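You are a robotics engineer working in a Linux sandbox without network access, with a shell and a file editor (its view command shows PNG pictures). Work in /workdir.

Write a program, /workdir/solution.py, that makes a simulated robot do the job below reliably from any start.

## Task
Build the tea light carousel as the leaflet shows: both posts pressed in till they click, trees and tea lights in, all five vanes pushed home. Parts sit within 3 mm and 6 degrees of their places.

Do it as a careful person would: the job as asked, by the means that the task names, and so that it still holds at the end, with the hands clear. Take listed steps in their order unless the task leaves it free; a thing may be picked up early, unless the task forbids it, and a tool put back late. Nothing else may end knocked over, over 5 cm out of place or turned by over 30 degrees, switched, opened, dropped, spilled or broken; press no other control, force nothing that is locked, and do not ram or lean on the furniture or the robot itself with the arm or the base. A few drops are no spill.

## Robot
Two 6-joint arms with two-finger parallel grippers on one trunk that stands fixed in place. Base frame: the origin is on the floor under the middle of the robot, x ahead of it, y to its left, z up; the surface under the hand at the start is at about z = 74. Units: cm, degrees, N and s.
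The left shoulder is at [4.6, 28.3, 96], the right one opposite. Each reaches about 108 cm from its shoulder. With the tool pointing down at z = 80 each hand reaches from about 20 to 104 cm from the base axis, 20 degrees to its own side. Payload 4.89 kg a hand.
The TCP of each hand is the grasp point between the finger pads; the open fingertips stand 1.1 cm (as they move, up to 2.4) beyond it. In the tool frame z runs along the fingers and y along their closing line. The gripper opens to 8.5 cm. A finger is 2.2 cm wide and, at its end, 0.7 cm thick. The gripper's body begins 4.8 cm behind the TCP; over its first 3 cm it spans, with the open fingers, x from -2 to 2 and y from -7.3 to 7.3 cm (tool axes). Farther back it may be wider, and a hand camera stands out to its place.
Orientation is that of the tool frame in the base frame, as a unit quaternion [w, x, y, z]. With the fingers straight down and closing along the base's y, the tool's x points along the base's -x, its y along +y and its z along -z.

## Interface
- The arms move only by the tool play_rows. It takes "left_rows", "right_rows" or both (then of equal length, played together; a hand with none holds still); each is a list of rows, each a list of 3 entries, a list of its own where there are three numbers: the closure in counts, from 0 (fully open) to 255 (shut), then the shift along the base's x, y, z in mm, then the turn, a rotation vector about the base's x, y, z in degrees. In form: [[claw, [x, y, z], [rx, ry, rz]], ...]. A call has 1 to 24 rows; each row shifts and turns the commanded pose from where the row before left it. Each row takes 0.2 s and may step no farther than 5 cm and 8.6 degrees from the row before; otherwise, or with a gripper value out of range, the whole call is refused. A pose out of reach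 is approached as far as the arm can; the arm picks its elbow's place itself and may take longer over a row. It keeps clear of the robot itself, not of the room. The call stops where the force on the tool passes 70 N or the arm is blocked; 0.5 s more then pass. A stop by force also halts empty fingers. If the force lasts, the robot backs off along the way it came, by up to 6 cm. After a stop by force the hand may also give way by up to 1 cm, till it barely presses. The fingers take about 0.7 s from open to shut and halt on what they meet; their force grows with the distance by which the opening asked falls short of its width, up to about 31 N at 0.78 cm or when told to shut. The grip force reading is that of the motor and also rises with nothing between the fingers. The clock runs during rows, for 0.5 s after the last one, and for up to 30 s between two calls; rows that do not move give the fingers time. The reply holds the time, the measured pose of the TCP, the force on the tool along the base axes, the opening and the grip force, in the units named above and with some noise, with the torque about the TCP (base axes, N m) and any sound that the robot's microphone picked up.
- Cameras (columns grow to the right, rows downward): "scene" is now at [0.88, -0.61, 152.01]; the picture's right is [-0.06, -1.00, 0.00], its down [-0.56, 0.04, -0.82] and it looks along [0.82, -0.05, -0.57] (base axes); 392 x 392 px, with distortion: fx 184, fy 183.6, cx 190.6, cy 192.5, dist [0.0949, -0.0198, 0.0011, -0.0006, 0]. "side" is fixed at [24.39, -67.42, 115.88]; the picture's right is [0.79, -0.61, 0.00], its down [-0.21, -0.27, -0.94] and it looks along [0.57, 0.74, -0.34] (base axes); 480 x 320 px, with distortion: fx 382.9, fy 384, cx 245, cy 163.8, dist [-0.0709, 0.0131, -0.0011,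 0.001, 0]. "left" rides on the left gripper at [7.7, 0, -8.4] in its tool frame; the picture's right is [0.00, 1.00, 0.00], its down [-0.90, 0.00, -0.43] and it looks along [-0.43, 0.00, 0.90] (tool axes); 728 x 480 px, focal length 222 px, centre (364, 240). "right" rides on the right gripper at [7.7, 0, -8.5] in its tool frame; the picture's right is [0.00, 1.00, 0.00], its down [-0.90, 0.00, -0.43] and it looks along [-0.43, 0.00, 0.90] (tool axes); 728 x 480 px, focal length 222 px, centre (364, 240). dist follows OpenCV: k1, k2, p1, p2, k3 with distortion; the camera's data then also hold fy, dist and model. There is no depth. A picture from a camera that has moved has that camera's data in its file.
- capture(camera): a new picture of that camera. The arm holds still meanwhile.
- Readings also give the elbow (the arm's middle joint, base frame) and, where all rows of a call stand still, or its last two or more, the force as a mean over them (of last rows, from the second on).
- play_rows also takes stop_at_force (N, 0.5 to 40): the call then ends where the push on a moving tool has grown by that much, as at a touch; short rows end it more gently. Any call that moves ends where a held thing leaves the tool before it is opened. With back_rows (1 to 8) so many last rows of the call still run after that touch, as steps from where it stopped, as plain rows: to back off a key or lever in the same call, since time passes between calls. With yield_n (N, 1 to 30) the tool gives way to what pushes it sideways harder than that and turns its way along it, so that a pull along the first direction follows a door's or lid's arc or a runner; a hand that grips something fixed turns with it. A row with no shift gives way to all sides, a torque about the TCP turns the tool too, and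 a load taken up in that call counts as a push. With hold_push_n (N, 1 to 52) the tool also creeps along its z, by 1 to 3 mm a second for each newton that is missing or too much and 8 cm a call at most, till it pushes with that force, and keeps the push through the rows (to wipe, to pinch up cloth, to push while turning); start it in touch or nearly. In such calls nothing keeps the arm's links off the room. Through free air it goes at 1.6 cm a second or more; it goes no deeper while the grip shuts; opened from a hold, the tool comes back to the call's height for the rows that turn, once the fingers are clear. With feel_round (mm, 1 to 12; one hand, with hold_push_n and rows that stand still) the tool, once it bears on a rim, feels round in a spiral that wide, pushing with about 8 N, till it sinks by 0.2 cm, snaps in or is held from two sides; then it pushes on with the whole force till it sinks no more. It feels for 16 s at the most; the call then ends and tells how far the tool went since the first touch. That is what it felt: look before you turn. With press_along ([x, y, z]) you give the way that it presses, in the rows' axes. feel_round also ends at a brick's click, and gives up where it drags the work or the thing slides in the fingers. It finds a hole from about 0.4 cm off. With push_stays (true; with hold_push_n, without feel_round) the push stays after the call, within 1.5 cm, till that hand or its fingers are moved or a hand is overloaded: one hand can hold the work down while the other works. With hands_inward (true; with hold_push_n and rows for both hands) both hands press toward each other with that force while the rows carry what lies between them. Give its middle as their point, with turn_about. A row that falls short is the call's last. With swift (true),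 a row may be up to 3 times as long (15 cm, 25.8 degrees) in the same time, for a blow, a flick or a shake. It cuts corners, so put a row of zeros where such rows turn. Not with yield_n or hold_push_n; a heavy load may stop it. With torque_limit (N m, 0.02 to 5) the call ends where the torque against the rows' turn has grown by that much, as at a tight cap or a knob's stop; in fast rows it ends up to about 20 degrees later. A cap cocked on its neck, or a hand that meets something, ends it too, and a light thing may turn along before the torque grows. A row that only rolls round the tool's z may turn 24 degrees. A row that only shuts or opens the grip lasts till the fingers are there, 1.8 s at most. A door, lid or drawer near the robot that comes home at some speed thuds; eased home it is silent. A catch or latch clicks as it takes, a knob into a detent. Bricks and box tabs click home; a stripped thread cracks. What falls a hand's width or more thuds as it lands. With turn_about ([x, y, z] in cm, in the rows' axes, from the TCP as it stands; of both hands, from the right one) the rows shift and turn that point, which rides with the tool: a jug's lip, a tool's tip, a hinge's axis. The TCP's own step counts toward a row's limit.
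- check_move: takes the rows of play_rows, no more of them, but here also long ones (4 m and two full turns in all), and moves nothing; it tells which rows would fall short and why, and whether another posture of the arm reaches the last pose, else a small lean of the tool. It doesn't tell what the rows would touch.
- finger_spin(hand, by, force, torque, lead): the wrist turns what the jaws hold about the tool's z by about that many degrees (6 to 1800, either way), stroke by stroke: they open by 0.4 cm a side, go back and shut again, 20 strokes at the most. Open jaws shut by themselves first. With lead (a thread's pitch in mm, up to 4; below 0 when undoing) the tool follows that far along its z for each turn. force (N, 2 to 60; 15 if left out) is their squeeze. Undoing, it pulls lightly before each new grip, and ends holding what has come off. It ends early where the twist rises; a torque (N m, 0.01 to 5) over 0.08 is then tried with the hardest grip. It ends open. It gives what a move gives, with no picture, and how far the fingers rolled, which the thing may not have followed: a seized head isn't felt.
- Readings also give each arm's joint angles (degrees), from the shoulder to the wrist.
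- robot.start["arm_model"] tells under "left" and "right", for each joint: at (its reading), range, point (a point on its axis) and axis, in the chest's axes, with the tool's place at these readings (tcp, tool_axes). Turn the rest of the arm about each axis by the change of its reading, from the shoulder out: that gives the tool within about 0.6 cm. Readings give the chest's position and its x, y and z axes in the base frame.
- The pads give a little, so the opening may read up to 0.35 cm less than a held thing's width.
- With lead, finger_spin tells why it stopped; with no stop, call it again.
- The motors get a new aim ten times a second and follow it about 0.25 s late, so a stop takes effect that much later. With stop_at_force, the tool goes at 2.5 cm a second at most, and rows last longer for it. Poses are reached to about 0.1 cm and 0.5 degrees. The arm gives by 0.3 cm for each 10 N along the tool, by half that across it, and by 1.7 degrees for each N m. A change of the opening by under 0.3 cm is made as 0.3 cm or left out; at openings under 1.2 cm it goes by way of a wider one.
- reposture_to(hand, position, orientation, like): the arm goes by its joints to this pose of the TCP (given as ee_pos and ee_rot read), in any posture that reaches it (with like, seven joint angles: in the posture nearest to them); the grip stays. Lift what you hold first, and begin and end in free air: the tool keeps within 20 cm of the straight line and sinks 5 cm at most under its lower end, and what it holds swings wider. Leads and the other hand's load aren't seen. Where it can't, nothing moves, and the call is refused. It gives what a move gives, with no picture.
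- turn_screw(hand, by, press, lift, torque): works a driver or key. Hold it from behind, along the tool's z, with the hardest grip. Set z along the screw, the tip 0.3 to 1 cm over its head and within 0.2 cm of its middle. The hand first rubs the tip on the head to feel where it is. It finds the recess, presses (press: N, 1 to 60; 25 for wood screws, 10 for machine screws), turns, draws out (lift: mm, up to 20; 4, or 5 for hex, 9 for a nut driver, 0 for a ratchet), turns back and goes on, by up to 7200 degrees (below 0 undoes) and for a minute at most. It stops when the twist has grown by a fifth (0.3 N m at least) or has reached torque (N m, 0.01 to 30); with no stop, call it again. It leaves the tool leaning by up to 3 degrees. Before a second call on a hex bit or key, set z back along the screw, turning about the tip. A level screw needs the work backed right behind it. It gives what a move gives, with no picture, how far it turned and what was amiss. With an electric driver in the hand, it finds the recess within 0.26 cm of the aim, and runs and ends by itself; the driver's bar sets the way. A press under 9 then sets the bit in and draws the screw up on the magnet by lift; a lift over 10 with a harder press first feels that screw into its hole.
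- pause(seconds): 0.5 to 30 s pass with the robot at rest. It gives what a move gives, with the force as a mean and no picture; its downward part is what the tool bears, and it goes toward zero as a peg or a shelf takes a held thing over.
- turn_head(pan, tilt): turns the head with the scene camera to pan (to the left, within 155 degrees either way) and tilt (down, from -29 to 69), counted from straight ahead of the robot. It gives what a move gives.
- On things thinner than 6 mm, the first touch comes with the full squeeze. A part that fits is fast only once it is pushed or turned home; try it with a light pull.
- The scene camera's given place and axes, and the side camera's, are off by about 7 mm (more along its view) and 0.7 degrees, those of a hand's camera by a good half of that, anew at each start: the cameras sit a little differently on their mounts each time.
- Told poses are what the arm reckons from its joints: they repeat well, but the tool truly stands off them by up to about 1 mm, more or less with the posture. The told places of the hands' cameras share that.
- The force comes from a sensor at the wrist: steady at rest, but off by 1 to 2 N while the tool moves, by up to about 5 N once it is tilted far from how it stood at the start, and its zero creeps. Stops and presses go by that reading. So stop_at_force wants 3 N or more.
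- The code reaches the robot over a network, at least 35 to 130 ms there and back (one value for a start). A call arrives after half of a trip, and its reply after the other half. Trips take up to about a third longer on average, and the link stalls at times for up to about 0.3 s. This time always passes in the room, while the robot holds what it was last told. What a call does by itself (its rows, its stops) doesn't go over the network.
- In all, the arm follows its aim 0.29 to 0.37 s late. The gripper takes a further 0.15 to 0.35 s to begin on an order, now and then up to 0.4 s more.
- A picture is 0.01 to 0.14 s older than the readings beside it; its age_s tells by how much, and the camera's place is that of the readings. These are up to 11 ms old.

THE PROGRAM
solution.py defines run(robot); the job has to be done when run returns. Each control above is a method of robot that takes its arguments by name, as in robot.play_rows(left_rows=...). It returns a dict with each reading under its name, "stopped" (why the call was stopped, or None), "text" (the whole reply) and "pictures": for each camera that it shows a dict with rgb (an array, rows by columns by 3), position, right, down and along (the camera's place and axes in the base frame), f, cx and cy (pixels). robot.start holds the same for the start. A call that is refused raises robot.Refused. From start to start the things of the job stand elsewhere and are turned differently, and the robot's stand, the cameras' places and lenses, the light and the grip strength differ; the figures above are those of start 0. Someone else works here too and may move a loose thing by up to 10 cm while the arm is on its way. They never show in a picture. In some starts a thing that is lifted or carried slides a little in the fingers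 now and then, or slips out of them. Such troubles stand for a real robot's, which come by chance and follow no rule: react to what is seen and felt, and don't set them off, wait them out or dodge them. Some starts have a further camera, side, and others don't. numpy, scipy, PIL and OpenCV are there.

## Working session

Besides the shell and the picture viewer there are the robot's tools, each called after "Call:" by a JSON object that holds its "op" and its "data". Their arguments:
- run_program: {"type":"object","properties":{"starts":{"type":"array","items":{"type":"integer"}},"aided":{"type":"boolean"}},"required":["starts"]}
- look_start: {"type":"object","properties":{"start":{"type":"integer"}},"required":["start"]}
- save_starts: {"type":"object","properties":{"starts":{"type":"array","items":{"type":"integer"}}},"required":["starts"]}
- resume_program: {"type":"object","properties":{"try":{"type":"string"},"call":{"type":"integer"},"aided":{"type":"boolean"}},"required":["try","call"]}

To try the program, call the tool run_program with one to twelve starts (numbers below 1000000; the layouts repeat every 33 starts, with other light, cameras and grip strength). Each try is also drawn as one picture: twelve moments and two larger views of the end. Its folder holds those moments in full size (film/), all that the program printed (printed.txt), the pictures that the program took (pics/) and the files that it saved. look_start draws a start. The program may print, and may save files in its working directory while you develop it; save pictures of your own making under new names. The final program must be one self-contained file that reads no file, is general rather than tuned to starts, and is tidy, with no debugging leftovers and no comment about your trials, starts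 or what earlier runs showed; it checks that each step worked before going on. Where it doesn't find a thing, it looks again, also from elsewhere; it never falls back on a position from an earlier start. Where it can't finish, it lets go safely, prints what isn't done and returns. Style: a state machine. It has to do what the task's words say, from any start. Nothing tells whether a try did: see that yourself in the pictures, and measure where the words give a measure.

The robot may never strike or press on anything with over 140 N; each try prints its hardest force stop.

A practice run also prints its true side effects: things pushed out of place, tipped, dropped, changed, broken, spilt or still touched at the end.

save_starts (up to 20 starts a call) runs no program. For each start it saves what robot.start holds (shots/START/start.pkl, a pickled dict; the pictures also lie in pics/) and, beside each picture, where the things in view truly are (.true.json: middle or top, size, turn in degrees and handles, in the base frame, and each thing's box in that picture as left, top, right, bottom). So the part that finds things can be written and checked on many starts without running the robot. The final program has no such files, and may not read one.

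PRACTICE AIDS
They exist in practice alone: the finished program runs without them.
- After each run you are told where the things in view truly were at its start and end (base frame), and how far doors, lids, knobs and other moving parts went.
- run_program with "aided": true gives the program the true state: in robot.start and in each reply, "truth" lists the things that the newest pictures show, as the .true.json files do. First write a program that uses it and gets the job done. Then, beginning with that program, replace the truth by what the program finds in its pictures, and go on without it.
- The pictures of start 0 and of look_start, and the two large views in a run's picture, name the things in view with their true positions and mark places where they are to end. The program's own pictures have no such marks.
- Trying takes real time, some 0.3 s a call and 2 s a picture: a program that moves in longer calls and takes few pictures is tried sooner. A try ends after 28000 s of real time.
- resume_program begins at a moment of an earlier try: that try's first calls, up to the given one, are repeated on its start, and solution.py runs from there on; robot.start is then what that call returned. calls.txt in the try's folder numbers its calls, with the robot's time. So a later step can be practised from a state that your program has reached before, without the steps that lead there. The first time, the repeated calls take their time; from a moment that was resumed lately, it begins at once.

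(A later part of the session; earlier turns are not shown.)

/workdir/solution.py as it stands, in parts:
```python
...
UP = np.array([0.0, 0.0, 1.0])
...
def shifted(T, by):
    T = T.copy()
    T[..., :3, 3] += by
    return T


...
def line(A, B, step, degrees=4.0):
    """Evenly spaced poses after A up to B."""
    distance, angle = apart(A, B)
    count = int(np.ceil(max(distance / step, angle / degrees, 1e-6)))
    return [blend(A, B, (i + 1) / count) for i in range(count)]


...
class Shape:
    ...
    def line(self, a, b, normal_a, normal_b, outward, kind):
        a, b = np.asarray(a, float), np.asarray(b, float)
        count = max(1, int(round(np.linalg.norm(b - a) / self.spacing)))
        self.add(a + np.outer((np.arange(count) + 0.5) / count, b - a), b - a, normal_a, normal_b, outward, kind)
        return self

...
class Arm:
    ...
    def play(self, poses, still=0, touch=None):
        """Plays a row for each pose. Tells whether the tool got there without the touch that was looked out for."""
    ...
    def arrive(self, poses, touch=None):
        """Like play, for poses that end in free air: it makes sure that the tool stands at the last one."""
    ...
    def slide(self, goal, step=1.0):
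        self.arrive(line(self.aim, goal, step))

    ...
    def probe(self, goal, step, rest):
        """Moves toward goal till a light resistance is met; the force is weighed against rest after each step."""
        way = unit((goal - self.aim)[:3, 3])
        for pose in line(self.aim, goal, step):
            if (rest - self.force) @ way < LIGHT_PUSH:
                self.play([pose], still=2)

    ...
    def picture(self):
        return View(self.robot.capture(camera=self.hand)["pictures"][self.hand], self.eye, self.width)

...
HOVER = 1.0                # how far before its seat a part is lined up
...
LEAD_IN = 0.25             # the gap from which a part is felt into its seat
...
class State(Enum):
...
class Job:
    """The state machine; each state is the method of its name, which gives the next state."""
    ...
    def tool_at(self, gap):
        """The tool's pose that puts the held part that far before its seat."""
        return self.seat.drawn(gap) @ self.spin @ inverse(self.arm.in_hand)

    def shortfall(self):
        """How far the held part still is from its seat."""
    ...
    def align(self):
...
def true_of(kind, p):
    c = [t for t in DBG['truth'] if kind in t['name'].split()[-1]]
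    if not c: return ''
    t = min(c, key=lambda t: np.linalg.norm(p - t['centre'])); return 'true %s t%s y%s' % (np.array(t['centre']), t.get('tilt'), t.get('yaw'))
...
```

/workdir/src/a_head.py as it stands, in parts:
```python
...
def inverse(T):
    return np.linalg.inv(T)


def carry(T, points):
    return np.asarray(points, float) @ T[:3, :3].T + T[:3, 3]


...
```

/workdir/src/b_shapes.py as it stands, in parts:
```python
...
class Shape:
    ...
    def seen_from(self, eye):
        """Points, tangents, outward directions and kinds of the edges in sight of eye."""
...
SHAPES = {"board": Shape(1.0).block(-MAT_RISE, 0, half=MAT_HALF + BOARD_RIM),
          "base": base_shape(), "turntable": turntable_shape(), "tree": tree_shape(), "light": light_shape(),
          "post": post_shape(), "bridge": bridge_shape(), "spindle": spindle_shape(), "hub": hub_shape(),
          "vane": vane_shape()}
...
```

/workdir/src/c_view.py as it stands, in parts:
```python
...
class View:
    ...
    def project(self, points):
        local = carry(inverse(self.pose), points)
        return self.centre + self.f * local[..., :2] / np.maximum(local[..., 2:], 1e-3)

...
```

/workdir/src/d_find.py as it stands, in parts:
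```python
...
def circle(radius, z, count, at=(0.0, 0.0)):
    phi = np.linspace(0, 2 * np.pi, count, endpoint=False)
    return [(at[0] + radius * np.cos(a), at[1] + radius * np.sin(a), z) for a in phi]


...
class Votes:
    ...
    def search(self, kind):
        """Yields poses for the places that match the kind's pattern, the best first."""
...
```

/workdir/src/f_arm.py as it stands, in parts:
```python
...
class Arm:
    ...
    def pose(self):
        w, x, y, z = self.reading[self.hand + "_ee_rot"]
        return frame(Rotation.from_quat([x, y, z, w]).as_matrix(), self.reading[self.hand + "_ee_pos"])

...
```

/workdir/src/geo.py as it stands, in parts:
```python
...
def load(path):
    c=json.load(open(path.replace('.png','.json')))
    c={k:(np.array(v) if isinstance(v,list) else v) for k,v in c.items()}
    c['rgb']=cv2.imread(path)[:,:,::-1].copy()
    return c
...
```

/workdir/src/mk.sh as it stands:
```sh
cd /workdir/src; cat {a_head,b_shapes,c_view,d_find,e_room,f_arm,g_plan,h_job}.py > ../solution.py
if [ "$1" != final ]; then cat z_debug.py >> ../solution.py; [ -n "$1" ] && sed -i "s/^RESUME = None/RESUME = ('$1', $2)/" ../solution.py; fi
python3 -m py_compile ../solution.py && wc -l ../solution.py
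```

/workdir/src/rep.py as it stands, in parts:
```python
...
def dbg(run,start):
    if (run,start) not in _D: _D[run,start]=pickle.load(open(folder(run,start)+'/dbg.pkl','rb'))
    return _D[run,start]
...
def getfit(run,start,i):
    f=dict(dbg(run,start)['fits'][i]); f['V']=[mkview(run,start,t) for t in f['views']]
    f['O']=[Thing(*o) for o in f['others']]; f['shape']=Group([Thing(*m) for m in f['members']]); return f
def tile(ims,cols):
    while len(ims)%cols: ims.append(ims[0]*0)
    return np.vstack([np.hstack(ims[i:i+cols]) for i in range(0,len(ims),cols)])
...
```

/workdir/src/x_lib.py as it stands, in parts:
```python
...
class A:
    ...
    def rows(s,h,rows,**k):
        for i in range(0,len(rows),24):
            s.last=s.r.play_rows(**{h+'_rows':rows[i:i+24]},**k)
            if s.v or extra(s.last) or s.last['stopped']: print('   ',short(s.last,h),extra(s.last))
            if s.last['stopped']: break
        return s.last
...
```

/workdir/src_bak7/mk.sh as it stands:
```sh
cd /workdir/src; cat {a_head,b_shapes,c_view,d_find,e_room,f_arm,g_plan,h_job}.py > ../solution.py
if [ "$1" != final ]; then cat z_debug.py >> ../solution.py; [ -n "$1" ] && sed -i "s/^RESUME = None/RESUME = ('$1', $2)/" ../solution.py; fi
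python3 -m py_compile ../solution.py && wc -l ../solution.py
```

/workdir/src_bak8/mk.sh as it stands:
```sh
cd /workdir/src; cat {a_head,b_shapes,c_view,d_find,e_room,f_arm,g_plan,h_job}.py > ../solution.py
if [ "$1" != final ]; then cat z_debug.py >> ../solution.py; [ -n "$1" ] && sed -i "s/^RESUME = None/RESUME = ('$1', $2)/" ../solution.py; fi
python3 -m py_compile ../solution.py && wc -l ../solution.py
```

```bash
cd /workdir/src; cat a_head.py | sed -n 1,165p | grep -n -i 'vane\|slot\|hub\|tab' ; grep -n -i -B1 -A14 'def vane\|def hub' b_shapes.py | head -80; grep -n -i 'vane\|slot\|hub' g_plan.py b_shapes.py; cat t_ins.py
```

```text
220-
221:def hub_shape():
222-    r, h = HUB_RADIUS, HUB_HEIGHT
223-    shape = Shape(0.16).lathe([(r - 0.09, 0), (r, 0.09), (r, h - 0.09), (r - 0.09, h)]).block(0, h, r)
224-    corners = np.array([(-0.62, -0.16), (0.62, -0.16), (0.62, 0.16), (-0.62, 0.16)])
225-    for index in range(5):
226-        slot = slot_frame(index)
227-        for a, b in zip(corners, np.roll(corners, -1, 0)):
228-            count = int(np.linalg.norm(b - a) / 0.07)
229-            flat = a + np.outer((np.arange(count) + 0.5) / count, b - a)
230-            points = carry(slot, np.column_stack([0 * flat[:, 0], flat]))
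231-            points -= np.outer(r - np.sqrt(2 * r * r - np.sum(points[:, :2] ** 2, 1)), slot[:3, 0])
232-            normal = unit(points * [1, 1, 0])
233-            inward = slot[:3, :3] @ [0, a[1] - b[1], b[0] - a[0]]
234-            shape.add(points, np.gradient(points, axis=0), normal, normal, inward, HOLE)
235-    return shape
--
237-
238:def vane_shape():
239-    """Origin in the middle of the tab's end; x runs along the blade."""
240-    half = [(0, 0.47), (0.2, 0.6), (TAB, 0.6), (TAB, 0.93), (TAB + 0.25, 1.18), (4.47, 1.8), (7.95, 1.79), (VANE_LENGTH, 1.59)]
241-    shape = Shape(0.12).prism([(x, -y) for x, y in half] + half[::-1], -0.15, 0.15)
242-    shape.line((6.6, -1.5, 0.15), (6.6, 1.5, 0.15), UP, UP, (1, 0, 0), PAINT)
243-    shape.block(-0.15, 0.15, half=(0.75, 0.6), at=(0.75, 0)).block(-0.15, 0.15, half=(0.75, 1.4), at=(2.2, 0))
244-    return shape.block(-0.15, 0.15, half=(2.62, 1.8), at=(5.58, 0))
245-
246-
247-SHAPES = {"board": Shape(1.0).block(-MAT_RISE, 0, half=MAT_HALF + BOARD_RIM),
248-          "base": base_shape(), "turntable": turntable_shape(), "tree": tree_shape(), "light": light_shape(),
249-          "post": post_shape(), "bridge": bridge_shape(), "spindle": spindle_shape(), "hub": hub_shape(),
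250-          "vane": vane_shape()}
251-
252-
g_plan.py:9:SIDE_PLAY = {"light": 0.2, "hub": 0.4, "vane": 0.3}
g_plan.py:25:    """A grip on a vane's straight edges with the pads' lowest corner that far below its middle plane."""
g_plan.py:47:                    costs.append(cost + roll / 180 * (5.0 if kind == "vane" else 0.7))
g_plan.py:63:    ("hub", 5.2, 30, [from_above(pitch, 0.3) for pitch in (0, 15, 30, 45)]),
g_plan.py:64:    ("vane", 3.6, 1, [by_edges(pitch, 0.55 + abs(pitch) / 150, abs(pitch - 6) / 12) for pitch in (-12, 0, 6, 12, 18, 24)]
g_plan.py:131:    A vane jams in its slot unless it is pushed along its middle, so it is met with one edge of the fingers.
g_plan.py:197:        return self.goal @ VANE_SAG if self.kind == "vane" else self.goal
g_plan.py:201:        return self.goal[:3, 0 if self.kind == "vane" else 2]
g_plan.py:258:        height = {"vane": 0.75, "post": 1.5, "spindle": 1.5}.get(part.kind, -np.min(balls[:, :3] @ R[2] - balls[:, 3]))
g_plan.py:283:    yaws = (180, 150, 210, 120, 240) if part.kind in LYING_TILT else (0,) if part.kind == "vane" else (90,)
g_plan.py:297:    hub = Seat("hub", spindle, frame(None, (SPINDLE_LENGTH - HUB_BORE) * UP), HUB_BORE)
g_plan.py:298:    vanes = [Seat("vane", hub, slot_frame(i) @ frame(None, (-SLOT_DEPTH, 0, 0)), SLOT_DEPTH, symmetry=1, tight=True) for i in range(5)]
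g_plan.py:299:    return [base, turntable, *trees, *lights, *posts, bridge, spindle, hub, *vanes]
b_shapes.py:153:HUB_RADIUS, HUB_HEIGHT, HUB_BORE = 2.6, 2.0, 1.3
b_shapes.py:154:SLOT_HEIGHT, SLOT_SLANT, SLOT_DEPTH = 1.0, 30.0, 1.33
b_shapes.py:155:VANE_LENGTH, TAB = 8.2, 1.45
b_shapes.py:156:VANE_SAG = frame(turn([0, 2.2, -3.0]), (0, 0.04, 0.03))    # how a vane hangs in the play of its slot
b_shapes.py:216:def slot_frame(index):
b_shapes.py:217:    """A slot's mouth in the hub's frame: x points outward and z is the normal of the vane that it takes."""
b_shapes.py:218:    return yawed(72 * index) @ frame(turn([SLOT_SLANT, 0, 0]), (HUB_RADIUS, 0, SLOT_HEIGHT))
b_shapes.py:221:def hub_shape():
b_shapes.py:222:    r, h = HUB_RADIUS, HUB_HEIGHT
b_shapes.py:226:        slot = slot_frame(index)
b_shapes.py:230:            points = carry(slot, np.column_stack([0 * flat[:, 0], flat]))
b_shapes.py:231:            points -= np.outer(r - np.sqrt(2 * r * r - np.sum(points[:, :2] ** 2, 1)), slot[:3, 0])
b_shapes.py:233:            inward = slot[:3, :3] @ [0, a[1] - b[1], b[0] - a[0]]
b_shapes.py:238:def vane_shape():
b_shapes.py:240:    half = [(0, 0.47), (0.2, 0.6), (TAB, 0.6), (TAB, 0.93), (TAB + 0.25, 1.18), (4.47, 1.8), (7.95, 1.79), (VANE_LENGTH, 1.59)]
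b_shapes.py:249:          "post": post_shape(), "bridge": bridge_shape(), "spindle": spindle_shape(), "hub": hub_shape(),
b_shapes.py:250:          "vane": vane_shape()}
import re,sys,numpy as np
def nums(s): return np.array([float(x) for x in re.findall(r'-?\d+\.?\d*',s)])
kind=sys.argv[3]; L=open('/workdir/runs/%03d_start%s/log.txt'%(int(sys.argv[1]),sys.argv[2])).read().split('\n')
cur=None;st=None;rows=[]
for l in L:
    m=re.match(r'\s+plan (\w+) (\w+) ',l)
    if m:
        cur=m[2]
        if cur==kind: print('PLAN',m[1])
    if cur!=kind: continue
    m=re.match(r'#(\d+) (\w+)',l)
    if m:
        if st=='INSERT' and rows:
            P=np.array([r[0] for r in rows]); d=(P-tg)@way; i=d.argmin(); off=P[i]-tg
            side=np.cross([0,0,1],way) if abs(way[2])<0.5 else np.array([0,1,0])
            print('  #%s %s | %s | depth %.2f off z%.2f s%.2f %s F%s -> %s'%(n,est,bear,-d[i],(off-way*d[i])[2],off@side,(off-way*d[i]).round(2) if abs(way[2])>0.5 else '',(rows[i][1]-rows[0][1]).round(1),m[2]))
        st=m[2]; n=m[1]; rows=[]
    m=re.search(r'f\d+ (fit|best) (\S+) v\S+ s(\S+) \[(.*?)\] t(\S+) y(\S+) d.*true \[(.*?)\] t(\S+)',l)
    if m and st=='ALIGN':
        s='s%s e%s t%s/%s'%(m[3],(nums(m[4])-nums(m[7])).round(2),m[5],m[8])
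        if m[1]=='fit': est=s; bear=''
        else: bear=s
    m=re.match(r'\s+target \[(.*?)\] way \[(.*?)\]',l)
    if m: tg,way=nums(m[1]),nums(m[2])
    m=re.match(r'\s+#\d+ [lr] \d+ \[(.*?)\] \[(.*?)\]',l)
    if m and st=='INSERT': rows.append((nums(m[1]),nums(m[2])))
```

```bash
cd /workdir/src; cat > t_sw.py <<'E'
import re,sys,numpy as np
np.set_printoptions(suppress=True,precision=2,linewidth=200)
def nums(s): return np.array([float(x) for x in re.findall(r'-?\d+\.?\d*',s)])
for start in sys.argv[2:]:
  L=open('/workdir/runs/%03d_start%s/log.txt'%(int(sys.argv[1]),start)).read().split('\n'); print('START',start)
  cur=None;st=None;rows=[]
  for l in L:
    m=re.match(r'\s+plan (\w+) (\w+) ',l)
    if m: cur=m[2]
    if cur!='vane': continue
    m=re.match(r'#(\d+) (\w+)',l)
    if m:
        if st=='INSERT' and rows and abs(way[2])<0.5:
            P=np.array([r[0] for r in rows]); F=np.array([r[1] for r in rows]); d=-(P-tg)@way; side=np.cross([0,0,1],way); z=(P-tg)[:,2]+d*way[2]; s=(P-tg)@side
            c=np.argmax((F-F[0])@way>1.0) if ((F-F[0])@way>1.0).any() else -1
            k=np.argmax(d>0.6) if (d>0.6).any() else len(d)-2
            print('  #%s v %s | h %s | first z%.2f s%.2f contact d%.2f | at %d/%d z%.2f s%.2f d%.2f -> %s'%(n,est,bear,z[2],s[2],d[c],k,len(d),z[k],s[k],d.max(),m[2][:4]))
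        st=m[2]; n=m[1]; rows=[]
    m=re.search(r'f\d+ (fit|best) (\S+) v\S+ s(\S+) \[(.*?)\] t(\S+) y(\S+) d.*true \[(.*?)\] t(\S+) y(\S+)',l)
    if m and st=='ALIGN':
        dy=(float(m[6])-float(m[9])+36)%72-36
        s='%s e%s t%s/%s dy%.0f'%(m[3],(nums(m[4])-nums(m[7])).round(1),m[5],m[8],dy)
        if m[1]=='fit': est=s; bear=''
        else: bear=s
    m=re.match(r'\s+target \[(.*?)\] way \[(.*?)\]',l)
    if m: tg,way=nums(m[1]),nums(m[2])
    m=re.match(r'\s+#\d+ [lr] \d+ \[(.*?)\] \[(.*?)\]',l)
    if m and st=='INSERT': rows.append((nums(m[1]),nums(m[2])))
E
python3 t_sw.py 48 16 17 18 19 20 21 | sed 's/  */ /g; s/\[ /[/g; s/-0\. /0 /g; s/ 0\. / 0 /g'
```

```text
START 16
 #384 v 0.79 e[0 -0.1 -0.1] t30.1/30 dy0 | h 0.60 e[0 -0.1 -0.1] t0.5/0 dy0 | first z0.07 s-0.01 contact d1.80 | at 6/15 z0.08 s-0.07 d1.80 -> TURN
 #429 v 0.74 e[0 -0.1 0 ] t33.8/34 dy0 | h 0.64 e[-0.1 -0.2 -0.1] t3.9/4 dy0 | first z0.05 s-0.12 contact d0.71 | at 7/16 z0.01 s-0.13 d1.81 -> TURN
 #479 v 0.75 e[-0.1 -0.1 0 ] t34.3/34 dy2 | h 0.67 e[-0.1 -0.1 -0.1] t4.5/5 dy0 | first z0.03 s-0.07 contact d0.53 | at 19/22 z0.77 s-0.08 d0.64 -> ALIG
 #503 v 0.76 e[-0.1 -0.1 0 ] t34.1/34 dy1 | h 0.65 e[-0.1 -0.1 -0.1] t4.5/6 dy3 | first z-0.08 s-0.06 contact d0.28 | at 18/20 z0.64 s-0.08 d0.37 -> ALIG
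 #525 v 0.76 e[-0.1 -0.1 0 ] t34.4/34 dy1 | h 0.51 e[0. -0.1 -0.3] t4.5/7 dy3 | first z0.00 s0.12 contact d0.16 | at 18/20 z0.82 s0.17 d0.39 -> ALIG
 #577 v 0.75 e[0. 0 -0.1] t35.8/35 dy1 | h 0.64 e[-0.1 0 -0.1] t8.1/8 dy1 | first z0.04 s-0.11 contact d1.26 | at 7/12 z0.07 s-0.02 d1.26 -> TURN
 #623 v 0.78 e[-0.1 -0.1 -0.1] t31.4/31 dy0 | h 0.67 e[0. -0.1 0 ] t5.0/5 dy0 | first z0.06 s-0.03 contact d1.72 | at 7/15 z0.10 s-0.02 d1.72 -> TURN
 #669 v 0.80 e[0 -0.1 -0.1] t28.1/28 dy1 | h 0.52 e[0. -0.1 -0.1] t3.3/4 dy0 | first z0.02 s-0.06 contact d1.65 | at 7/15 z0.06 s-0.03 d1.65 -> TURN
START 17
 #414 v 0.77 e[0 0 -0.1] t29.9/29 dy0 | h 0.59 e[0. 0 -0.1] t0.5/1 dy0 | first z0.08 s-0.02 contact d1.87 | at 6/15 z0.04 s0.03 d1.87 -> TURN
 #460 v 0.77 e[-0.1 0 -0.1] t34.0/34 dy0 | h 0.70 e[0. -0.1 -0.1] t4.1/4 dy0 | first z0.04 s0.01 contact d1.86 | at 7/16 z0.02 s-0.06 d1.86 -> TURN
 #509 v 0.80 e[0 0 -0.] t33.8/34 dy0 | h 0.71 e[0. 0 -0.1] t3.9/4 dy0 | first z0.01 s-0.11 contact d1.81 | at 7/16 z0.07 s-0.03 d1.81 -> TURN
 #558 v 0.78 e[0 0 -0.1] t31.5/33 dy0 | h 0.64 e[-0.1 0 -0.1] t5.4/6 dy0 | first z0.08 s-0.14 contact d0.31 | at 19/21 z0.85 s-0.11 d0.43 -> ALIG
 #581 v 0.77 e[0 0 0.] t31.4/32 dy2 | h 0.64 e[-0.1 0 -0.1] t5.4/6 dy2 | first z-0.04 s-0.07 contact d0.25 | at 20/29 z0.66 s-0.06 d1.56 -> TURN
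 #642 v 0.81 e[0. 0 -0.1] t27.8/27 dy0 | h 0.66 e[0. 0 -0.1] t4.2/4 dy0 | first z0.12 s-0.06 contact d1.70 | at 6/15 z0.08 s-0.13 d1.70 -> TURN
START 18
 #649 v 0.84 e[-0.1 -0.1 0 ] t30.3/30 dy1 | h 0.61 e[0 0 -0.] t0.6/0 dy0 | first z0.10 s0.02 contact d1.88 | at 6/16 z0.10 s0.03 d1.88 -> TURN
 #697 v 0.77 e[-0.1 0 0 ] t33.6/33 dy0 | h 0.76 e[-0.1 0 0 ] t3.8/4 dy0 | first z0.06 s-0.01 contact d1.98 | at 6/17 z0.07 s0.04 d1.98 -> TURN
 #745 v 0.76 e[-0.1 0 0 ] t34.4/33 dy0 | h 0.73 e[-0.1 -0.1 0 ] t4.6/5 dy0 | first z0.04 s0.03 contact d1.85 | at 7/16 z0.12 s0.02 d1.85 -> TURN
 #793 v 0.79 e[0 0 0.] t30.5/30 dy0 | h 0.75 e[-0.1 -0.1 0 ] t5.7/5 dy0 | first z0.11 s-0.04 contact d1.70 | at 7/15 z0.14 s-0.03 d1.70 -> TURN
 #840 v 0.81 e[-0.1 -0.1 -0.1] t28.5/28 dy0 | h 0.67 e[-0.1 0 0 ] t5.6/6 dy0 | first z-0.01 s-0.02 contact d1.60 | at 6/14 z0.04 s-0.10 d1.60 -> TURN
START 19
 #379 v 0.83 e[0. 0 0.] t30.7/30 dy0 | h 0.45 e[0 0 -0.1] t0.9/0 dy0 | first z0.05 s-0.08 contact d1.87 | at 6/16 z0.04 s-0.06 d1.87 -> TURN
 #425 v 0.69 e[-0.1 0.1 0 ] t34.8/33 dy0 | h 0.63 e[0. 0 -0.] t5.3/5 dy0 | first z0.08 s-0.03 contact d0.45 | at 18/23 z0.69 s-0.12 d1.18 -> TURN
 #477 v 0.75 e[0 0 0.] t33.7/33 dy1 | h 0.55 e[0. 0.1 -0.1] t4.9/5 dy0 | first z0.08 s-0.06 contact d0.30 | at 19/21 z0.79 s-0.06 d0.50 -> ALIG
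 #500 v 0.77 e[-0.1 0 0.1] t34.2/34 dy2 | h 0.49 e[0.1 0.1 -0.1] t4.9/6 dy1 | first z-0.10 s0.00 contact d0.20 | at 17/19 z0.61 s-0.05 d0.27 -> ALIG
 #521 v 0.77 e[0 0 0.1] t34.1/34 dy2 | h 0.40 e[0.3 0.1 -0.2] t4.9/7 dy2 | first z0.06 s0.07 contact d0.43 | at 20/22 z0.77 s0.04 d0.59 -> ALIG
 #573 v 0.73 e[0. 0 0.] t37.3/37 dy0 | h 0.57 e[0.1 0 0 ] t9.0/10 dy0 | first z-0.01 s0.03 contact d0.17 | at 19/21 z0.87 s0.04 d0.43 -> ALIG
 #596 v 0.73 e[0. 0 0.] t37.5/37 dy1 | h 0.42 e[0. 0 -0.2] t9.0/12 dy0 | first z-0.14 s-0.08 contact d0.10 | at 17/19 z0.65 s-0.02 d0.27 -> ALIG
 #647 v 0.77 e[-0.1 0.1 -0.1] t42.2/43 dy1 | h 0.60 e[0. 0.1 -0.1] t18.2/18 dy-1 | first z-0.03 s-0.12 contact d0.19 | at 16/37 z0.50 s-0.15 d2.35 -> TURN
START 20
 #415 v 0.80 e[-0.1 0 0 ] t30.6/30 dy0 | h 0.54 e[-0.1 0 -0.1] t0.5/0 dy1 | first z-0.03 s-0.02 contact d1.71 | at 6/15 z-0.02 s-0.08 d1.79 -> TURN
 #462 v 0.74 e[-0.1 0 0 ] t34.8/36 dy0 | h 0.65 e[-0.1 0 0 ] t4.8/5 dy0 | first z0.01 s-0.04 contact d0.43 | at 16/22 z0.56 s-0.03 d1.07 -> TURN
 #513 v 0.70 e[-0.1 0.1 0 ] t34.5/35 dy1 | h 0.66 e[-0.1 0.1 0 ] t4.9/5 dy0 | first z0.12 s-0.07 contact d1.32 | at 7/13 z0.05 s-0.11 d1.44 -> TURN
 #557 v 0.75 e[-0.1 0.1 0 ] t32.3/33 dy0 | h 0.69 e[-0.1 0 0 ] t5.0/5 dy0 | first z0.03 s-0.01 contact d1.64 | at 6/14 z0.09 s-0.01 d1.64 -> TURN
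 #602 v 0.77 e[0 0 0.] t28.7/28 dy1 | h 0.64 e[-0.1 0 -0.1] t5.1/5 dy0 | first z0.06 s-0.10 contact d1.32 | at 6/13 z0.03 s-0.04 d1.50 -> TURN
START 21
 #492 v 0.81 e[-0.1 0 0. ] t30.5/31 dy1 | h 0.52 e[0 -0.1 0 ] t0.6/0 dy1 | first z0.04 s0.00 contact d1.69 | at 6/14 z0.00 s-0.04 d1.69 -> TURN
 #535 v 0.73 e[0 0 0.] t34.1/34 dy1 | h 0.72 e[0. -0.1 0 ] t4.3/4 dy1 | first z0.04 s-0.04 contact d1.89 | at 6/16 z0.06 s-0.14 d1.89 -> TURN
 #582 v 0.75 e[-0.1 0 0.1] t34.8/35 dy0 | h 0.76 e[0 0 0.] t5.1/5 dy1 | first z0.10 s-0.01 contact d1.76 | at 6/15 z0.00 s-0.06 d1.76 -> TURN
 #628 v 0.76 e[0. -0.1 0 ] t32.8/33 dy1 | h 0.78 e[0 -0.1 0 ] t5.0/5 dy1 | first z0.14 s-0.02 contact d0.44 | at 19/21 z0.80 s-0.09 d0.50 -> ALIG
 #651 v 0.78 e[0 -0.1 0.1] t33.2/33 dy1 | h 0.66 e[0. 0 -0.] t5.0/6 dy2 | first z-0.06 s-0.01 contact d0.23 | at 18/20 z0.68 s-0.03 d0.32 -> ALIG
 #673 v 0.79 e[-0.1 -0.1 0.1] t33.2/33 dy1 | h 0.55 e[0.2 0 -0.2] t5.0/8 dy4 | first z-0.02 s0.14 contact d0.19 | at 18/20 z0.77 s0.10 d0.35 -> ALIG
 #723 v 0.75 e[0 -0.1 0 ] t34.3/35 dy1 | h 0.74 e[0. 0 0.] t9.7/10 dy2 | first z0.08 s-0.04 contact d0.24 | at 9/18 z0.19 s-0.05 d1.54 -> TURN
 #773 v 0.76 e[0 -0.1 0 ] t29.1/28 dy1 | h 0.60 e[0. -0.1 0 ] t2.2/3 dy1 | first z0.03 s-0.05 contact d0.28 | at 14/20 z0.44 s-0.07 d1.22 -> TURN
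```

```bash
cd /workdir/src; grep -n 'CHOOSE' ../runs/048_start19/log.txt | tail -8; cat > x10.py <<'E'


# ---- experiment: ways into the slot
def sweep(j, lift, side, steps, dz=-0.06):
    arm, seat = j.arm, j.seat
    off = lift * UP + side * np.cross(UP, seat.way_out)
    hover, lead_in, beyond = (shifted(j.tool_at(gap), off) for gap in (seat.depth + HOVER, seat.depth + LEAD_IN, -1.2))
    arm.arrive(line(arm.aim, hover, 0.5) + line(hover, lead_in, 0.4), touch=4.0)
    rest = arm.force
    stop = shifted(j.tool_at(0.3), off)
    arm.probe(stop, 0.15, rest)
    k = 0; tr = ['%.2f' % j.shortfall()]
    while k < steps and j.shortfall() > 0.55:
        stop = shifted(stop, dz * UP); k += 1
        arm.play([shifted(arm.aim, dz * UP)], still=2)
        arm.probe(stop, 0.12, rest); tr.append('%.2f/%.1f' % (j.shortfall(), (arm.force - rest)[2]))
    short = j.shortfall()
    arm.picture(); t = true_of('hub', seat.bearer.part.middle)
    arm.slide(shifted(arm.aim, (max(seat.depth - short, 0) + HOVER) * seat.way_out), 0.4)
    j.misses = 1; j.align()
    print('lift %.2f side %.2f k %d short %.2f' % (lift, side, k, short), t, '|', true_of('hub', seat.bearer.part.middle), ' '.join(tr), flush=True)
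def _insert(j):
    for lift, side in ((0.25, 0), (0.15, 0), (0.35, 0), (0.25, 0.12), (0.25, -0.12), (0.2, 0)):
        sweep(j, lift, side, 16)
    return State.DONE
Job.insert = _insert
E
bash mk.sh 048_start19 460; cat x10.py >> ../solution.py
```

```text
247:#297 CHOOSE sim604 real1428
272:#327 CHOOSE sim670 real1598
305:#361 CHOOSE sim731 real1730
352:#408 CHOOSE sim812 real1938
406:#460 CHOOSE sim900 real2215
516:#556 CHOOSE sim1043 real2675
597:#628 CHOOSE sim1150 real3028
680:#729 CHOOSE sim1318 real3537
2388 ../solution.py
```

Call:
{"op": "resume_program", "data": {"try": "048_start19", "call": 460, "aided": true}}

```text
start 19: the program ran to its end; ended at 1102 s after 154 calls; force stops 0; side effects: carousel vane is still touched; picture: runs/049_start19/film.png
truly, at the start (base frame, cm): carousel turntable middle [74.4, 24.0, 76.8], turned -90.0 degrees; wooden tree middle [76.5, 39.5, 77.5], turned -144.0 degrees; beeswax tea light middle [62.2, -2.5, 75.3], turned 150.0 degrees; wooden tree middle [78.3, 31.6, 77.5], turned -154.0 degrees; beeswax tea light middle [65.6, -22.8, 75.7], turned -90.0 degrees; carousel bridge middle [67.9, 5.0, 75.4], turned -90.0 degrees; carousel spindle middle [90.4, 31.0, 82.4], turned -90.0 degrees; carousel hub middle [74.3, -12.2, 75.9], turned 151.0 degrees; carousel vane middle [89.7, -12.5, 75.7], turned 0.0 degrees; carousel vane middle [89.7, -19.5, 75.7], turned 0.0 degrees; carousel vane middle [89.7, -26.5, 75.7], turned 0.0 degrees; carousel vane middle [78.7, -19.5, 75.7], turned 0.0 degrees; carousel vane middle [78.7, -26.5, 75.7], turned 0.0 degrees; carousel post middle [90.4, 38.0, 81.7], turned -90.0 degrees; carousel post middle [90.4, 24.0, 81.7], turned -90.0 degrees
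truly, at the end (base frame, cm): carousel turntable middle [83.8, 5.1, 78.6], turned -85.0 degrees; wooden tree middle [83.6, 8.0, 80.5], turned -172.0 degrees; beeswax tea light middle [76.8, 5.2, 77.7], turned 152.0 degrees; wooden tree middle [84.1, 2.2, 80.5], turned 142.0 degrees; beeswax tea light middle [90.7, 5.1, 77.7], turned -63.0 degrees; carousel bridge middle [83.8, 5.2, 88.4], turned -90.0 degrees; carousel spindle middle [83.7, 5.2, 86.2], turned -144.0 degrees; carousel hub middle [83.6, 5.3, 93.4], turned 89.0 degrees; carousel vane middle [89.7, -12.5, 75.7], turned 0.0 degrees; carousel vane middle [89.7, -19.5, 75.7], turned 0.0 degrees; carousel vane middle [87.9, -1.4, 93.6], turned -60.0 degrees; carousel vane middle [78.5, 7.2, 92.8], turned 159.0 degrees; carousel vane middle [80.0, 0.9, 92.7], turned -129.0 degrees; carousel post middle [83.8, -2.0, 82.4], turned -114.0 degrees; carousel post middle [83.8, 12.3, 82.4], turned -102.0 degrees; carousel base middle [83.8, 5.1, 76.4], turned -90.0 degrees
lift 0.25 side 0.00 k 16 short 0.81 true [83.5  5.3 93.4] t5 y90.0 | true [83.6  5.2 93.4] t5 y89.0 0.96 0.94/0.4 0.85/0.9 0.85/1.1 0.87/1.0 0.87/1.2 0.88/1.4 0.89/1.6 0.87/1.8 0.85/2.0 0.86/2.2 0.86/2.3 0.84/1.8 0.84/1.7 0.82/1.4 0.84/1.0 0.81/0.9
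lift 0.15 side 0.00 k 16 short 0.78 true [83.5  5.3 93.4] t5 y90.0 | true [83.6  5.2 93.4] t5 y89.0 0.91 0.90/0.4 0.91/0.7 0.90/1.3 0.90/1.2 0.92/1.1 0.89/1.3 0.88/1.3 0.87/1.5 0.89/1.6 0.89/1.2 0.86/1.3 0.86/1.5 0.86/1.5 0.79/0.6 0.80/1.1 0.78/1.5
lift 0.35 side 0.00 k 0 short 0.37 true [83.6  5.3 93.4] t5 y91.0 | true [83.6  5.  93.4] t6 y91.0 0.37
lift 0.25 side 0.12 k 16 short 0.80 true [83.5  5.4 93.4] t4 y90.0 | true [83.6  5.2 93.4] t5 y89.0 0.96 0.95/0.7 0.94/0.7 0.94/1.5 0.94/1.6 0.95/1.6 0.94/1.6 0.94/1.7 0.89/1.8 0.89/1.8 0.93/1.6 0.92/1.4 0.92/1.3 0.95/1.1 0.90/1.2 0.90/1.2 0.80/1.0
lift 0.25 side -0.12 k 0 short 0.40 true [83.5  5.3 93.4] t3 y89.0 | true [83.6  5.  93.4] t5 y89.0 0.40
lift 0.20 side 0.00 k 16 short 0.75 true [83.5  5.4 93.4] t4 y90.0 | true [83.6  5.3 93.4] t5 y89.0 0.80 0.82/1.6 0.83/1.7 0.83/1.5 0.81/2.2 0.81/2.1 0.80/2.5 0.82/2.3 0.80/1.1 0.81/1.0 0.79/1.6 0.76/1.2 0.80/1.2 0.77/1.1 0.77/1.1 0.75/1.6 0.75/1.6
calls 614 sim 1102 real 2722
```

```bash
cd /workdir/src; cat rep.py; cat > t_v2.py <<'E'
import pickle
D=pickle.load(open('/workdir/runs/048_start19/dbg.pkl','rb'))
f=D['fits'][164]
for t in f['truth']:
    if 'vane' in t['name'] or 'hub' in t['name']: print(t)
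E
python3 t_v2.py; sed -n 1,282p c_view.py
```

```text
exec(open('/workdir/src/dev.py').read())
def folder(run,start): return '/workdir/runs/%03d_start%d'%(run,start)
_D={}
def dbg(run,start):
    if (run,start) not in _D: _D[run,start]=pickle.load(open(folder(run,start)+'/dbg.pkl','rb'))
    return _D[run,start]
def mkview(run,start,t):
    n,hand,tool,mount,width,f,centre,cast=t
    fs=glob.glob(folder(run,start)+'/v%03d.png'%n)
    v=View.__new__(View); v.eye=Eye(); v.eye.mount=mount; v.eye.cast=cast; v.tool,v.width,v.f,v.centre=tool,width,f,centre
    v.rgb=cv2.imread(fs[0])[:,:,::-1].astype(np.float32); v.n=n; return v
def getfit(run,start,i):
    f=dict(dbg(run,start)['fits'][i]); f['V']=[mkview(run,start,t) for t in f['views']]
    f['O']=[Thing(*o) for o in f['others']]; f['shape']=Group([Thing(*m) for m in f['members']]); return f
def tile(ims,cols):
    while len(ims)%cols: ims.append(ims[0]*0)
    return np.vstack([np.hstack(ims[i:i+cols]) for i in range(0,len(ims),cols)])
def show(run,start,ids,out='/workdir/v/o.png',size=(420,340),cols=3,scale=None):
    ims=[]
    for i in ids:
        f=getfit(run,start,i)
        for v in f['V']: ims.append(overlay(v,[(f['shape'],f['pose'])],scale=scale,size=size,name='f%d v%d'%(i,v.n)))
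    cv2.imwrite(out,tile(ims,min(cols,len(ims))))
if __name__=='__main__' and len(sys.argv)>3 and sys.argv[0].endswith('rep.py'): show(int(sys.argv[1]),int(sys.argv[2]),list(map(int,sys.argv[3:])))
def survey_at(run,start,lo,hi):
    D=dbg(run,start); T={t[0]:t for f in D['fits'] for t in f['views'] if lo<=t[0]<=hi}
    return [mkview(run,start,T[n]) for n in sorted(T)]
def room_at(run,start,call):
    D=dbg(run,start); d=D['snaps'][call]; r=Room(); r.table,r.table_edge,b,r.clutter_corner=d['room']; r.board=Thing('board',b); r.clutter=D['clutter'].astype(np.float32); r.parts=[Thing(*p) for p in d['parts']]; return r
{'name': 'carousel hub', 'centre': [83.8, 5.0, 93.4], 'size': [5.1, 5.2, 2.0], 'yaw': 86.0, 'tilt': 5, 'foot_top_z': [92.2, 94.6]}
{'name': 'carousel vane', 'centre': [89.7, -12.5, 75.7], 'size': [8.2, 3.6, 0.3], 'yaw': 0.0, 'tilt': 0, 'foot_top_z': [75.6, 75.9]}
{'name': 'carousel vane', 'centre': [89.7, -19.5, 75.7], 'size': [8.2, 3.6, 0.3], 'yaw': 0.0, 'tilt': 0, 'foot_top_z': [75.6, 75.9]}
{'name': 'carousel vane', 'centre': [87.9, -1.5, 93.7], 'size': [8.2, 3.6, 0.3], 'yaw': -58.0, 'tilt': 33, 'foot_top_z': [92.3, 95.0]}
{'name': 'carousel vane', 'centre': [78.8, 7.2, 92.8], 'size': [8.2, 3.6, 0.3], 'yaw': 156.0, 'tilt': 29, 'foot_top_z': [91.2, 94.3]}
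{'name': 'carousel vane', 'centre': [80.2, 0.7, 93.0], 'size': [8.2, 3.6, 0.3], 'yaw': -129.0, 'tilt': 34, 'foot_top_z': [91.5, 94.5]}

# --------------------------------------------------------------------------- pictures and fitting

MOUNT = frame(turn([0, -25.5, 0]) @ turn([0, 0, 90]), (7.68, -0.01, -8.39))
MAT_COLOUR = np.log([90.0, 120.0, 165.0])


def log_colours(rgb):
    return np.log(cv2.GaussianBlur(rgb.astype(np.float32), (0, 0), 0.7) + 6)


def bluish(logs):
    return (logs[..., 2] - logs[..., 0] > 0.3) & (logs[..., 2] - logs[..., 1] > 0.08)


class Eye:
    """What is known about one hand's camera: its pose in the tool frame and its colour cast."""

    def __init__(self):
        self.mount = MOUNT.copy()
        self.cast = np.zeros(3)

    def balance(self, views):
        """Takes the colour cast from the blue mat."""
        logs = np.array([log_colours(view.rgb)[::3, ::3] for view in views]).reshape(-1, 3)
        mat = logs[bluish(logs) & (logs[:, 2] > 4.3)]
        if len(mat) > 500:
            self.cast = np.median(mat, 0) - MAT_COLOUR


class View:
    """One picture of a hand camera."""

    def __init__(self, picture, eye, width):
        axes = np.column_stack([picture[axis] for axis in ("right", "down", "along")])
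        camera = frame(Rotation.from_matrix(axes).as_matrix(), picture["position"])
        self.eye, self.tool, self.width = eye, camera @ inverse(MOUNT), width
        self.f, self.centre = picture["f"], np.array([picture["cx"], picture["cy"]]) - 0.5
        self.rgb = picture["rgb"].astype(np.float32)

    @cached_property
    def paints(self):
        """Each pixel's colour class."""
        red, green, blue = np.moveaxis(log_colours(self.rgb) - self.eye.cast, -1, 0)
        a, b = red - green, blue - green
        rules = {BLUE: (b - a > 0.36) & (b > 0.14),
                 GREEN: (a < -0.17) & (b < -0.04),
                 RED: (a > 0.22) & (b > -0.35 * a),
                 YELLOW: (b < -0.3) & (b < -0.12 - 2.3 * a),
                 BROWN: (a > 0.11 - 0.5 * b) & (a > 0.13),
                 WOOD: (b - a < -0.055) & (green > 4.1),
                 WHITE: green > 4.9}
        paints = np.select(list(rules.values()), list(rules), DULL).astype(np.uint8)
        rows, columns = np.mgrid[0:paints.shape[0]:4, 0:paints.shape[1]:4] + 1.5
        far = self.pose[:3, 3] + 30 * self.rays(np.column_stack([columns.ravel(), rows.ravel()]))
        hidden = ~self.shows(far).reshape(rows.shape)
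        paints[np.kron(hidden, np.ones((4, 4), bool))[:paints.shape[0], :paints.shape[1]]] = UNSEEN
        return paints

    def overlook(self, board, things):
        """Blanks out the board's wooden rim and some known things, so that they don't pass for the spindle."""
        rows, columns = np.nonzero(self.paints == WOOD)
        spots = self.at_height(np.column_stack([columns, rows]), board.pose[2, 3])
        known = np.abs(np.max(np.abs(carry(inverse(board.pose), spots)[:, :2]) - MAT_HALF, 1) - 0.75) < 1.3
        for thing in things:
            known |= thing.clearance(self.at_height(np.column_stack([columns, rows]), thing.middle[2])) < 1.0
        self.paints[rows[known], columns[known]] = UNSEEN

    @property
    def pose(self):
        return self.tool @ self.eye.mount

    def project(self, points):
        local = carry(inverse(self.pose), points)
        return self.centre + self.f * local[..., :2] / np.maximum(local[..., 2:], 1e-3)

    def rays(self, pixels):
        flat = (np.asarray(pixels, float) - self.centre) / self.f
        return unit(np.concatenate([flat, np.ones_like(flat[..., :1])], -1) @ self.pose[:3, :3].T)

    def at_height(self, pixels, z):
        rays, origin = self.rays(pixels), self.pose[:3, 3]
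        return origin + rays * ((z - origin[2]) / np.minimum(rays[..., 2:], -1e-3))

    def frames(self, pixels, border=3):
        size = np.array(self.rgb.shape[1::-1])
        return np.all((pixels >= border) & (pixels < size - border), -1)

    def shows(self, points):
        """Which points lie in the picture and are not behind the fingers."""
        hidden = behind_gripper(self.eye.mount[:3, 3], carry(inverse(self.tool), points), self.width)
        return self.frames(self.project(points)) & ~hidden

    def colours(self, pixels):
        pixels = pixels.astype(np.float32)
        return cv2.remap(self.rgb, pixels[..., 0], pixels[..., 1], cv2.INTER_CUBIC, borderMode=cv2.BORDER_REPLICATE)


class Match:
    """The picture's edges that lie across the edges of a posed shape."""

    def __init__(self, shape, pose, view, span, others=()):
        self.view = view
        points, tangents, outward, kinds = shape.seen_from(carry(inverse(pose), view.pose[:3, 3]))
        world = carry(pose, points)
        pixels = view.project(world)
        along = view.project(carry(pose, points + 0.01 * tangents)) - pixels
        keep = view.shows(world) & (np.linalg.norm(along, axis=1) > 0.02)
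        for other in others:
            keep[keep] = ~other.hides(view.pose[:3, 3], world[keep])
        self.points, self.kinds, pixels, along = points[keep], kinds[keep], pixels[keep], unit(along[keep])
        self.count = len(pixels)
        if not self.count:
            return
        across = along[:, ::-1] * [1, -1]
        out = view.project(carry(pose, self.points + 0.01 * outward[keep])) - pixels
        self.across = across * np.where(np.sum(across * out, 1) < 0, -1, 1)[:, None]
        self.pixels = pixels
        offsets = np.arange(-round(2 * span) - 5, round(2 * span) + 6) * 0.5
        line = pixels[:, None] + offsets[None, :, None] * self.across[:, None]
        profile = np.maximum(sum(view.colours(line + s * along[:, None]) for s in (-0.8, 0.0, 0.8)) / 3, 0)
        slope = np.linalg.norm(ndimage.gaussian_filter1d(profile, 1.0, axis=1, order=1), axis=2)
        before, here, after = slope[:, 4:-6], slope[:, 5:-5], slope[:, 6:-4]
        peak = (here > before) & (here >= after)
        self.offsets = offsets[5:-5] + 0.25 * (before - after) / np.minimum(before - 2 * here + after, -1e-6) * peak
        inner, outer = (profile[:, :-10] + profile[:, 2:-8]) / 2, (profile[:, 8:-2] + profile[:, 10:]) / 2
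        light_in, light_out = inner.sum(2) + 40, outer.sum(2) + 40
        tint = np.linalg.norm((inner + 13) / light_in[..., None] - (outer + 13) / light_out[..., None], axis=2)
        step = np.log(light_out / light_in)
        kind = self.kinds[:, None]
        strength = np.where(kind == HOLE, 1.6 * np.maximum(-step, 0) + 2 * tint * (step < 0),
                            6 * tint + np.where(kind == CREASE, 1.2, 0.5) * np.abs(step))
        sharp = np.clip(here / (0.1 * np.linalg.norm(outer - inner, axis=2) + 1), 0, 1) ** 2
        self.strength = peak * sharp * np.tanh(strength) ** 2 * view.frames(line[:, 5:-5], 1)

    def residuals(self, pose, sigma):
        """For each sample: how far its likeliest edge lies, the weight of that, and the sample in camera axes."""
        world = carry(pose, self.points)
        gaps = self.offsets - np.sum((self.view.project(world) - self.pixels) * self.across, 1)[:, None]
        likely = self.strength * np.exp(-0.5 * (gaps / sigma) ** 2)
        best = likely.argmax(1)[:, None]
        weight = np.take_along_axis(likely, best, 1)[:, 0]
        local = carry(inverse(self.view.pose), world)
        slope = np.column_stack([self.across, -np.sum(self.across * local[:, :2], 1) / local[:, 2]])
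        return np.take_along_axis(gaps, best, 1)[:, 0], weight / (weight + 0.08), local, slope * self.view.f / local[:, 2:]


class Thing:
    """A shape at a pose."""

    def __init__(self, kind, pose):
        self.kind, self.pose, self.shape = kind, pose, SHAPES[kind]
        low = (self.shape.blocks[:, :3] - self.shape.blocks[:, 3:6] - self.shape.blocks[:, 6:] * [1, 1, 0]).min(0)
        high = (self.shape.blocks[:, :3] + self.shape.blocks[:, 3:6] + self.shape.blocks[:, 6:] * [1, 1, 0]).max(0)
        self.centre, self.half = (low + high) / 2, (high - low) / 2

    @property
    def middle(self):
        return carry(self.pose, self.centre)

    @property
    def tilt(self):
        return angle_between(self.pose[:3, 2], UP)

    def clearance(self, points, radii=0.0, cap=4.0):
        """Distance of balls from this thing, up to cap."""
        local = carry(inverse(self.pose), points)
        radii = np.broadcast_to(radii, local.shape[:-1])
        near = (np.abs(local - self.centre) - self.half).max(-1) < cap + radii
        gaps = np.full(near.shape, cap)
        gaps[near] = np.minimum(self.shape.distance(local[near]) - radii[near], cap)
        return gaps

    def hides(self, eye, points):
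        """Which points this thing hides from eye."""
        sight = unit(eye - points)
        radius = np.linalg.norm(self.half)
        depth = np.sum((self.middle - points) * sight, 1)
        hidden = (np.linalg.norm(self.middle - points - depth[:, None] * sight, axis=1) < radius) & (depth > -radius)
        steps = np.maximum(depth[hidden, None] + np.arange(-radius, radius, 0.2), 0.15)
        rays = points[hidden, None] + steps[..., None] * sight[hidden, None]
        hidden[hidden] = (self.clearance(rays, cap=0.2) < 0.02).any(1)
        return hidden


class Group:
    """Things that are fitted as one shape; their poses are given in the group's frame."""

    is_round = False

    def __init__(self, members):
        self.members = members

    def seen_from(self, eye):
        found = []
        for thing in self.members:
            points, tangents, outward, kinds = thing.shape.seen_from(carry(inverse(thing.pose), eye))
            points, R = carry(thing.pose, points), thing.pose[:3, :3]
            keep = np.ones(len(points), bool)
            for other in self.members:
                if other is not thing:
                    keep[keep] = ~other.hides(eye, points[keep])
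            found.append((points[keep], tangents[keep] @ R.T, outward[keep] @ R.T, kinds[keep]))
        return [np.concatenate(column) for column in zip(*found)]


FINE = (2.0, 1.3, 0.9, 0.7)
WIDE = (6.0, 4.0, 3.0) + FINE
PIXEL_NOISE = 1.5


def nudged(pose, step):
    """The pose shifted by step[:3] and turned about its origin by step[3:]."""
    return frame(turn(step[3:6]) @ pose[:3, :3], pose[:3, 3] + step[:3])


def leeway(shift, tilt, spin=None, axes=None):
    """How far a pose may be off, in cm and degrees along the given axes, as an information matrix."""
    sigmas = np.concatenate([np.broadcast_to(shift, 3), np.broadcast_to(tilt, 2), [np.max(tilt) if spin is None else spin]])
    both = np.kron(np.eye(2), np.eye(3) if axes is None else axes[:3, :3])
    return both @ np.diag(sigmas ** -2.0) @ both.T


def equations(match, pose, sigma):
    """Weighted pixel gaps, and their slopes by the pose and by the camera's mount."""
    gaps, weights, local, slope = match.residuals(pose, sigma)
    root = np.sqrt(weights) / max(PIXEL_NOISE, sigma)
    world = slope @ match.view.pose[:3, :3].T
    by_pose = np.hstack([world, np.radians(np.cross(match.points @ pose[:3, :3].T, world))])
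    by_mount = -np.hstack([slope, np.radians(np.cross(local, slope))])
    return gaps * root, by_pose * root[:, None], by_mount * root[:, None]


def fit(shape, guess, views, prior, sigmas=FINE, others=(), start=None):
    """The pose near guess at which the shape's edges best meet those in the views, and the share that does."""
    pose = guess if start is None else start
    if shape.is_round:    # its turn about its own axis cannot be seen
        prior = prior + leeway(np.inf, np.inf, 0.1, guess)
    for sigma in sigmas:
        matches = [m for m in (Match(shape, pose, view, 2.5 * sigma + 1, others) for view in views) if m.count]
        if not matches:
            return pose, 0.0
        for _ in range(3):
            off = np.concatenate([guess[:3, 3] - pose[:3, 3], turn_of(guess[:3, :3] @ pose[:3, :3].T)])
            normal, pull = prior.copy(), prior @ off
            for match in matches:
                gaps, slopes, _ = equations(match, pose, sigma)
                normal += slopes.T @ slopes
                pull += slopes.T @ gaps
            pose = nudged(pose, np.linalg.solve(normal, pull))
    weights = np.concatenate([match.residuals(pose, 0.7)[1] for match in matches])
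    return pose, float(weights.sum() / max(len(weights), 25))


def fit_mount(eye, things, views):
    """Finds the camera's mount, together with the poses of level things, from views with different turns."""
    first, guesses = eye.mount.copy(), [thing.pose for thing in things]
    size = 6 * (len(things) + 1)
    for sigma in (7.0, 5.0, 4.0, 3.0, 2.0, 1.5, 1.0, 0.8):
        matches = [(i, Match(thing.shape, thing.pose, view, 2.5 * sigma + 1)) for i, thing in enumerate(things) for view in views]
        for _ in range(3):
            normal, pull = np.zeros((size, size)), np.zeros(size)
            back = inverse(eye.mount) @ first
            offs = [np.concatenate([back[:3, 3], turn_of(back[:3, :3])])]
            offs += [np.concatenate([g[:3, 3] - t.pose[:3, 3], turn_of(g[:3, :3] @ t.pose[:3, :3].T)]) for g, t in zip(guesses, things)]
            for k, off in enumerate(offs):
                prior = leeway(1.0, 0.03, 3.0) if k else leeway(0.6, 0.6)
                normal[6 * k:6 * k + 6, 6 * k:6 * k + 6] = prior
                pull[6 * k:6 * k + 6] = prior @ off
            for i, match in matches:
                if match.count:
                    gaps, by_pose, by_mount = equations(match, things[i].pose, sigma)
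                    slopes = np.zeros((len(gaps), size))
                    slopes[:, :6], slopes[:, 6 * i + 6:6 * i + 12] = by_mount, by_pose
                    normal += slopes.T @ slopes
                    pull += slopes.T @ gaps
            step = np.linalg.solve(normal, pull).reshape(-1, 6)
            eye.mount = eye.mount @ frame(turn(step[0, 3:]), step[0, :3])
            for thing, change in zip(things, step[1:]):
                thing.pose = nudged(thing.pose, change)
    return min(np.mean(match.residuals(things[0].pose, 0.7)[1]) if match.count else 0.0 for i, match in matches if i == 0)
```

```bash
cd /workdir/src; grep -n -A22 'def overlay' dev.py; cat > t_v3.py <<'E'
exec(open('/workdir/src/rep.py').read())
ims=[]
for run,start,i in ((48,19,164),(48,19,166),(48,18,None)):
    if i is None:
        D=dbg(run,start); i=[k for k,f in enumerate(D['fits']) if f['state']=='ALIGN' and f['members'][0][0]=='vane'][2]
    f=getfit(run,start,i); g=getfit(run,start,i+1); v=f['V'][0]
    vane=f['pose']@f['members'][0][1]; hub=g['pose']@g['members'][0][1]
    c=v.project(carry(vane,(0.5,0,0))); S=8; W,H=80,64
    M=np.array([[S,0,-S*(c[0]-W/2)],[0,S,-S*(c[1]-H/2)]],float)
    im=cv2.warpAffine(v.rgb,M,(W*S,H*S),flags=cv2.INTER_CUBIC).clip(0,255).astype(np.uint8)[:,:,::-1].copy(); raw=im.copy()
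    for k,T,col in (('vane',vane,(0,0,255)),('hub',hub,(0,200,0))):
        p=SHAPES[k].seen_from(carry(inverse(T),v.pose[:3,3]))[0]
        for q in v.project(carry(T,p)): cv2.circle(im,tuple(int(round(x)) for x in M@[*q,1]),1,col,-1)
    ims+= [raw,im]
cv2.imwrite('/workdir/v/o.png',tile(ims,2))
E
python3 t_v3.py
```

```text
8:def overlay(view,items,scale=4,size=None,centre=None,name=''):
9-    """items: (shape,pose)"""
10-    P=[];K=[];W=[]
11-    for sh,T in items:
12-        p,_,_,k=sh.seen_from(carry(inverse(T),view.pose[:3,3])); P.append(view.project(carry(T,p)));K.append(k);W.append(carry(T,p))
13-    P=np.vstack(P);K=np.hstack(K)
14-    ok=(P[:,0]>0)&(P[:,0]<728)&(P[:,1]>0)&(P[:,1]<480)
15-    if not ok.any(): ok[:]=True
16-    lo,hi=P[ok].min(0)-10,P[ok].max(0)+10
17-    c=(lo+hi)/2 if centre is None else np.array(centre)
18-    if size is None: size=(int((hi-lo)[0]*scale),int((hi-lo)[1]*scale))
19-    elif scale is None: scale=min(size[0]/(hi-lo)[0],size[1]/(hi-lo)[1])
20-    M=np.array([[scale,0,size[0]/2-scale*c[0]],[0,scale,size[1]/2-scale*c[1]]])
21-    im=cv2.warpAffine(np.ascontiguousarray(view.rgb[:,:,::-1].astype(np.uint8)),M,size,flags=cv2.INTER_CUBIC)
22-    vis=view.shows(np.vstack(W))
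23-    for p,k,o in zip(P@M[:,:2].T+M[:,2],K,vis):
24-        if np.abs(p).max()<1e4: cv2.circle(im,(int(p[0]*16),int(p[1]*16)),14,[(255,0,255),(0,255,0),(0,255,255),(255,255,0)][k] if o else (128,128,128),-1,cv2.LINE_AA,4)
25-    cv2.putText(im,name,(3,14),0,0.5,(0,255,255),1)
26-    return im
27-def nudge(T,x): return frame(turn(x[3:6])@T[:3,:3],T[:3,3]+x[:3])
28-def shapefit(make,x0,views,sigmas=(4,3,2,1.5,1,0.7,0.7),prior=None,setup=None,verbose=True):
29-    """make(x)->list of (shape,pose); generic numeric fit by closest-edge distance"""
30-    x=np.array(x0,float); prior=np.ones(len(x)) if prior is None else np.array(prior,float)
```

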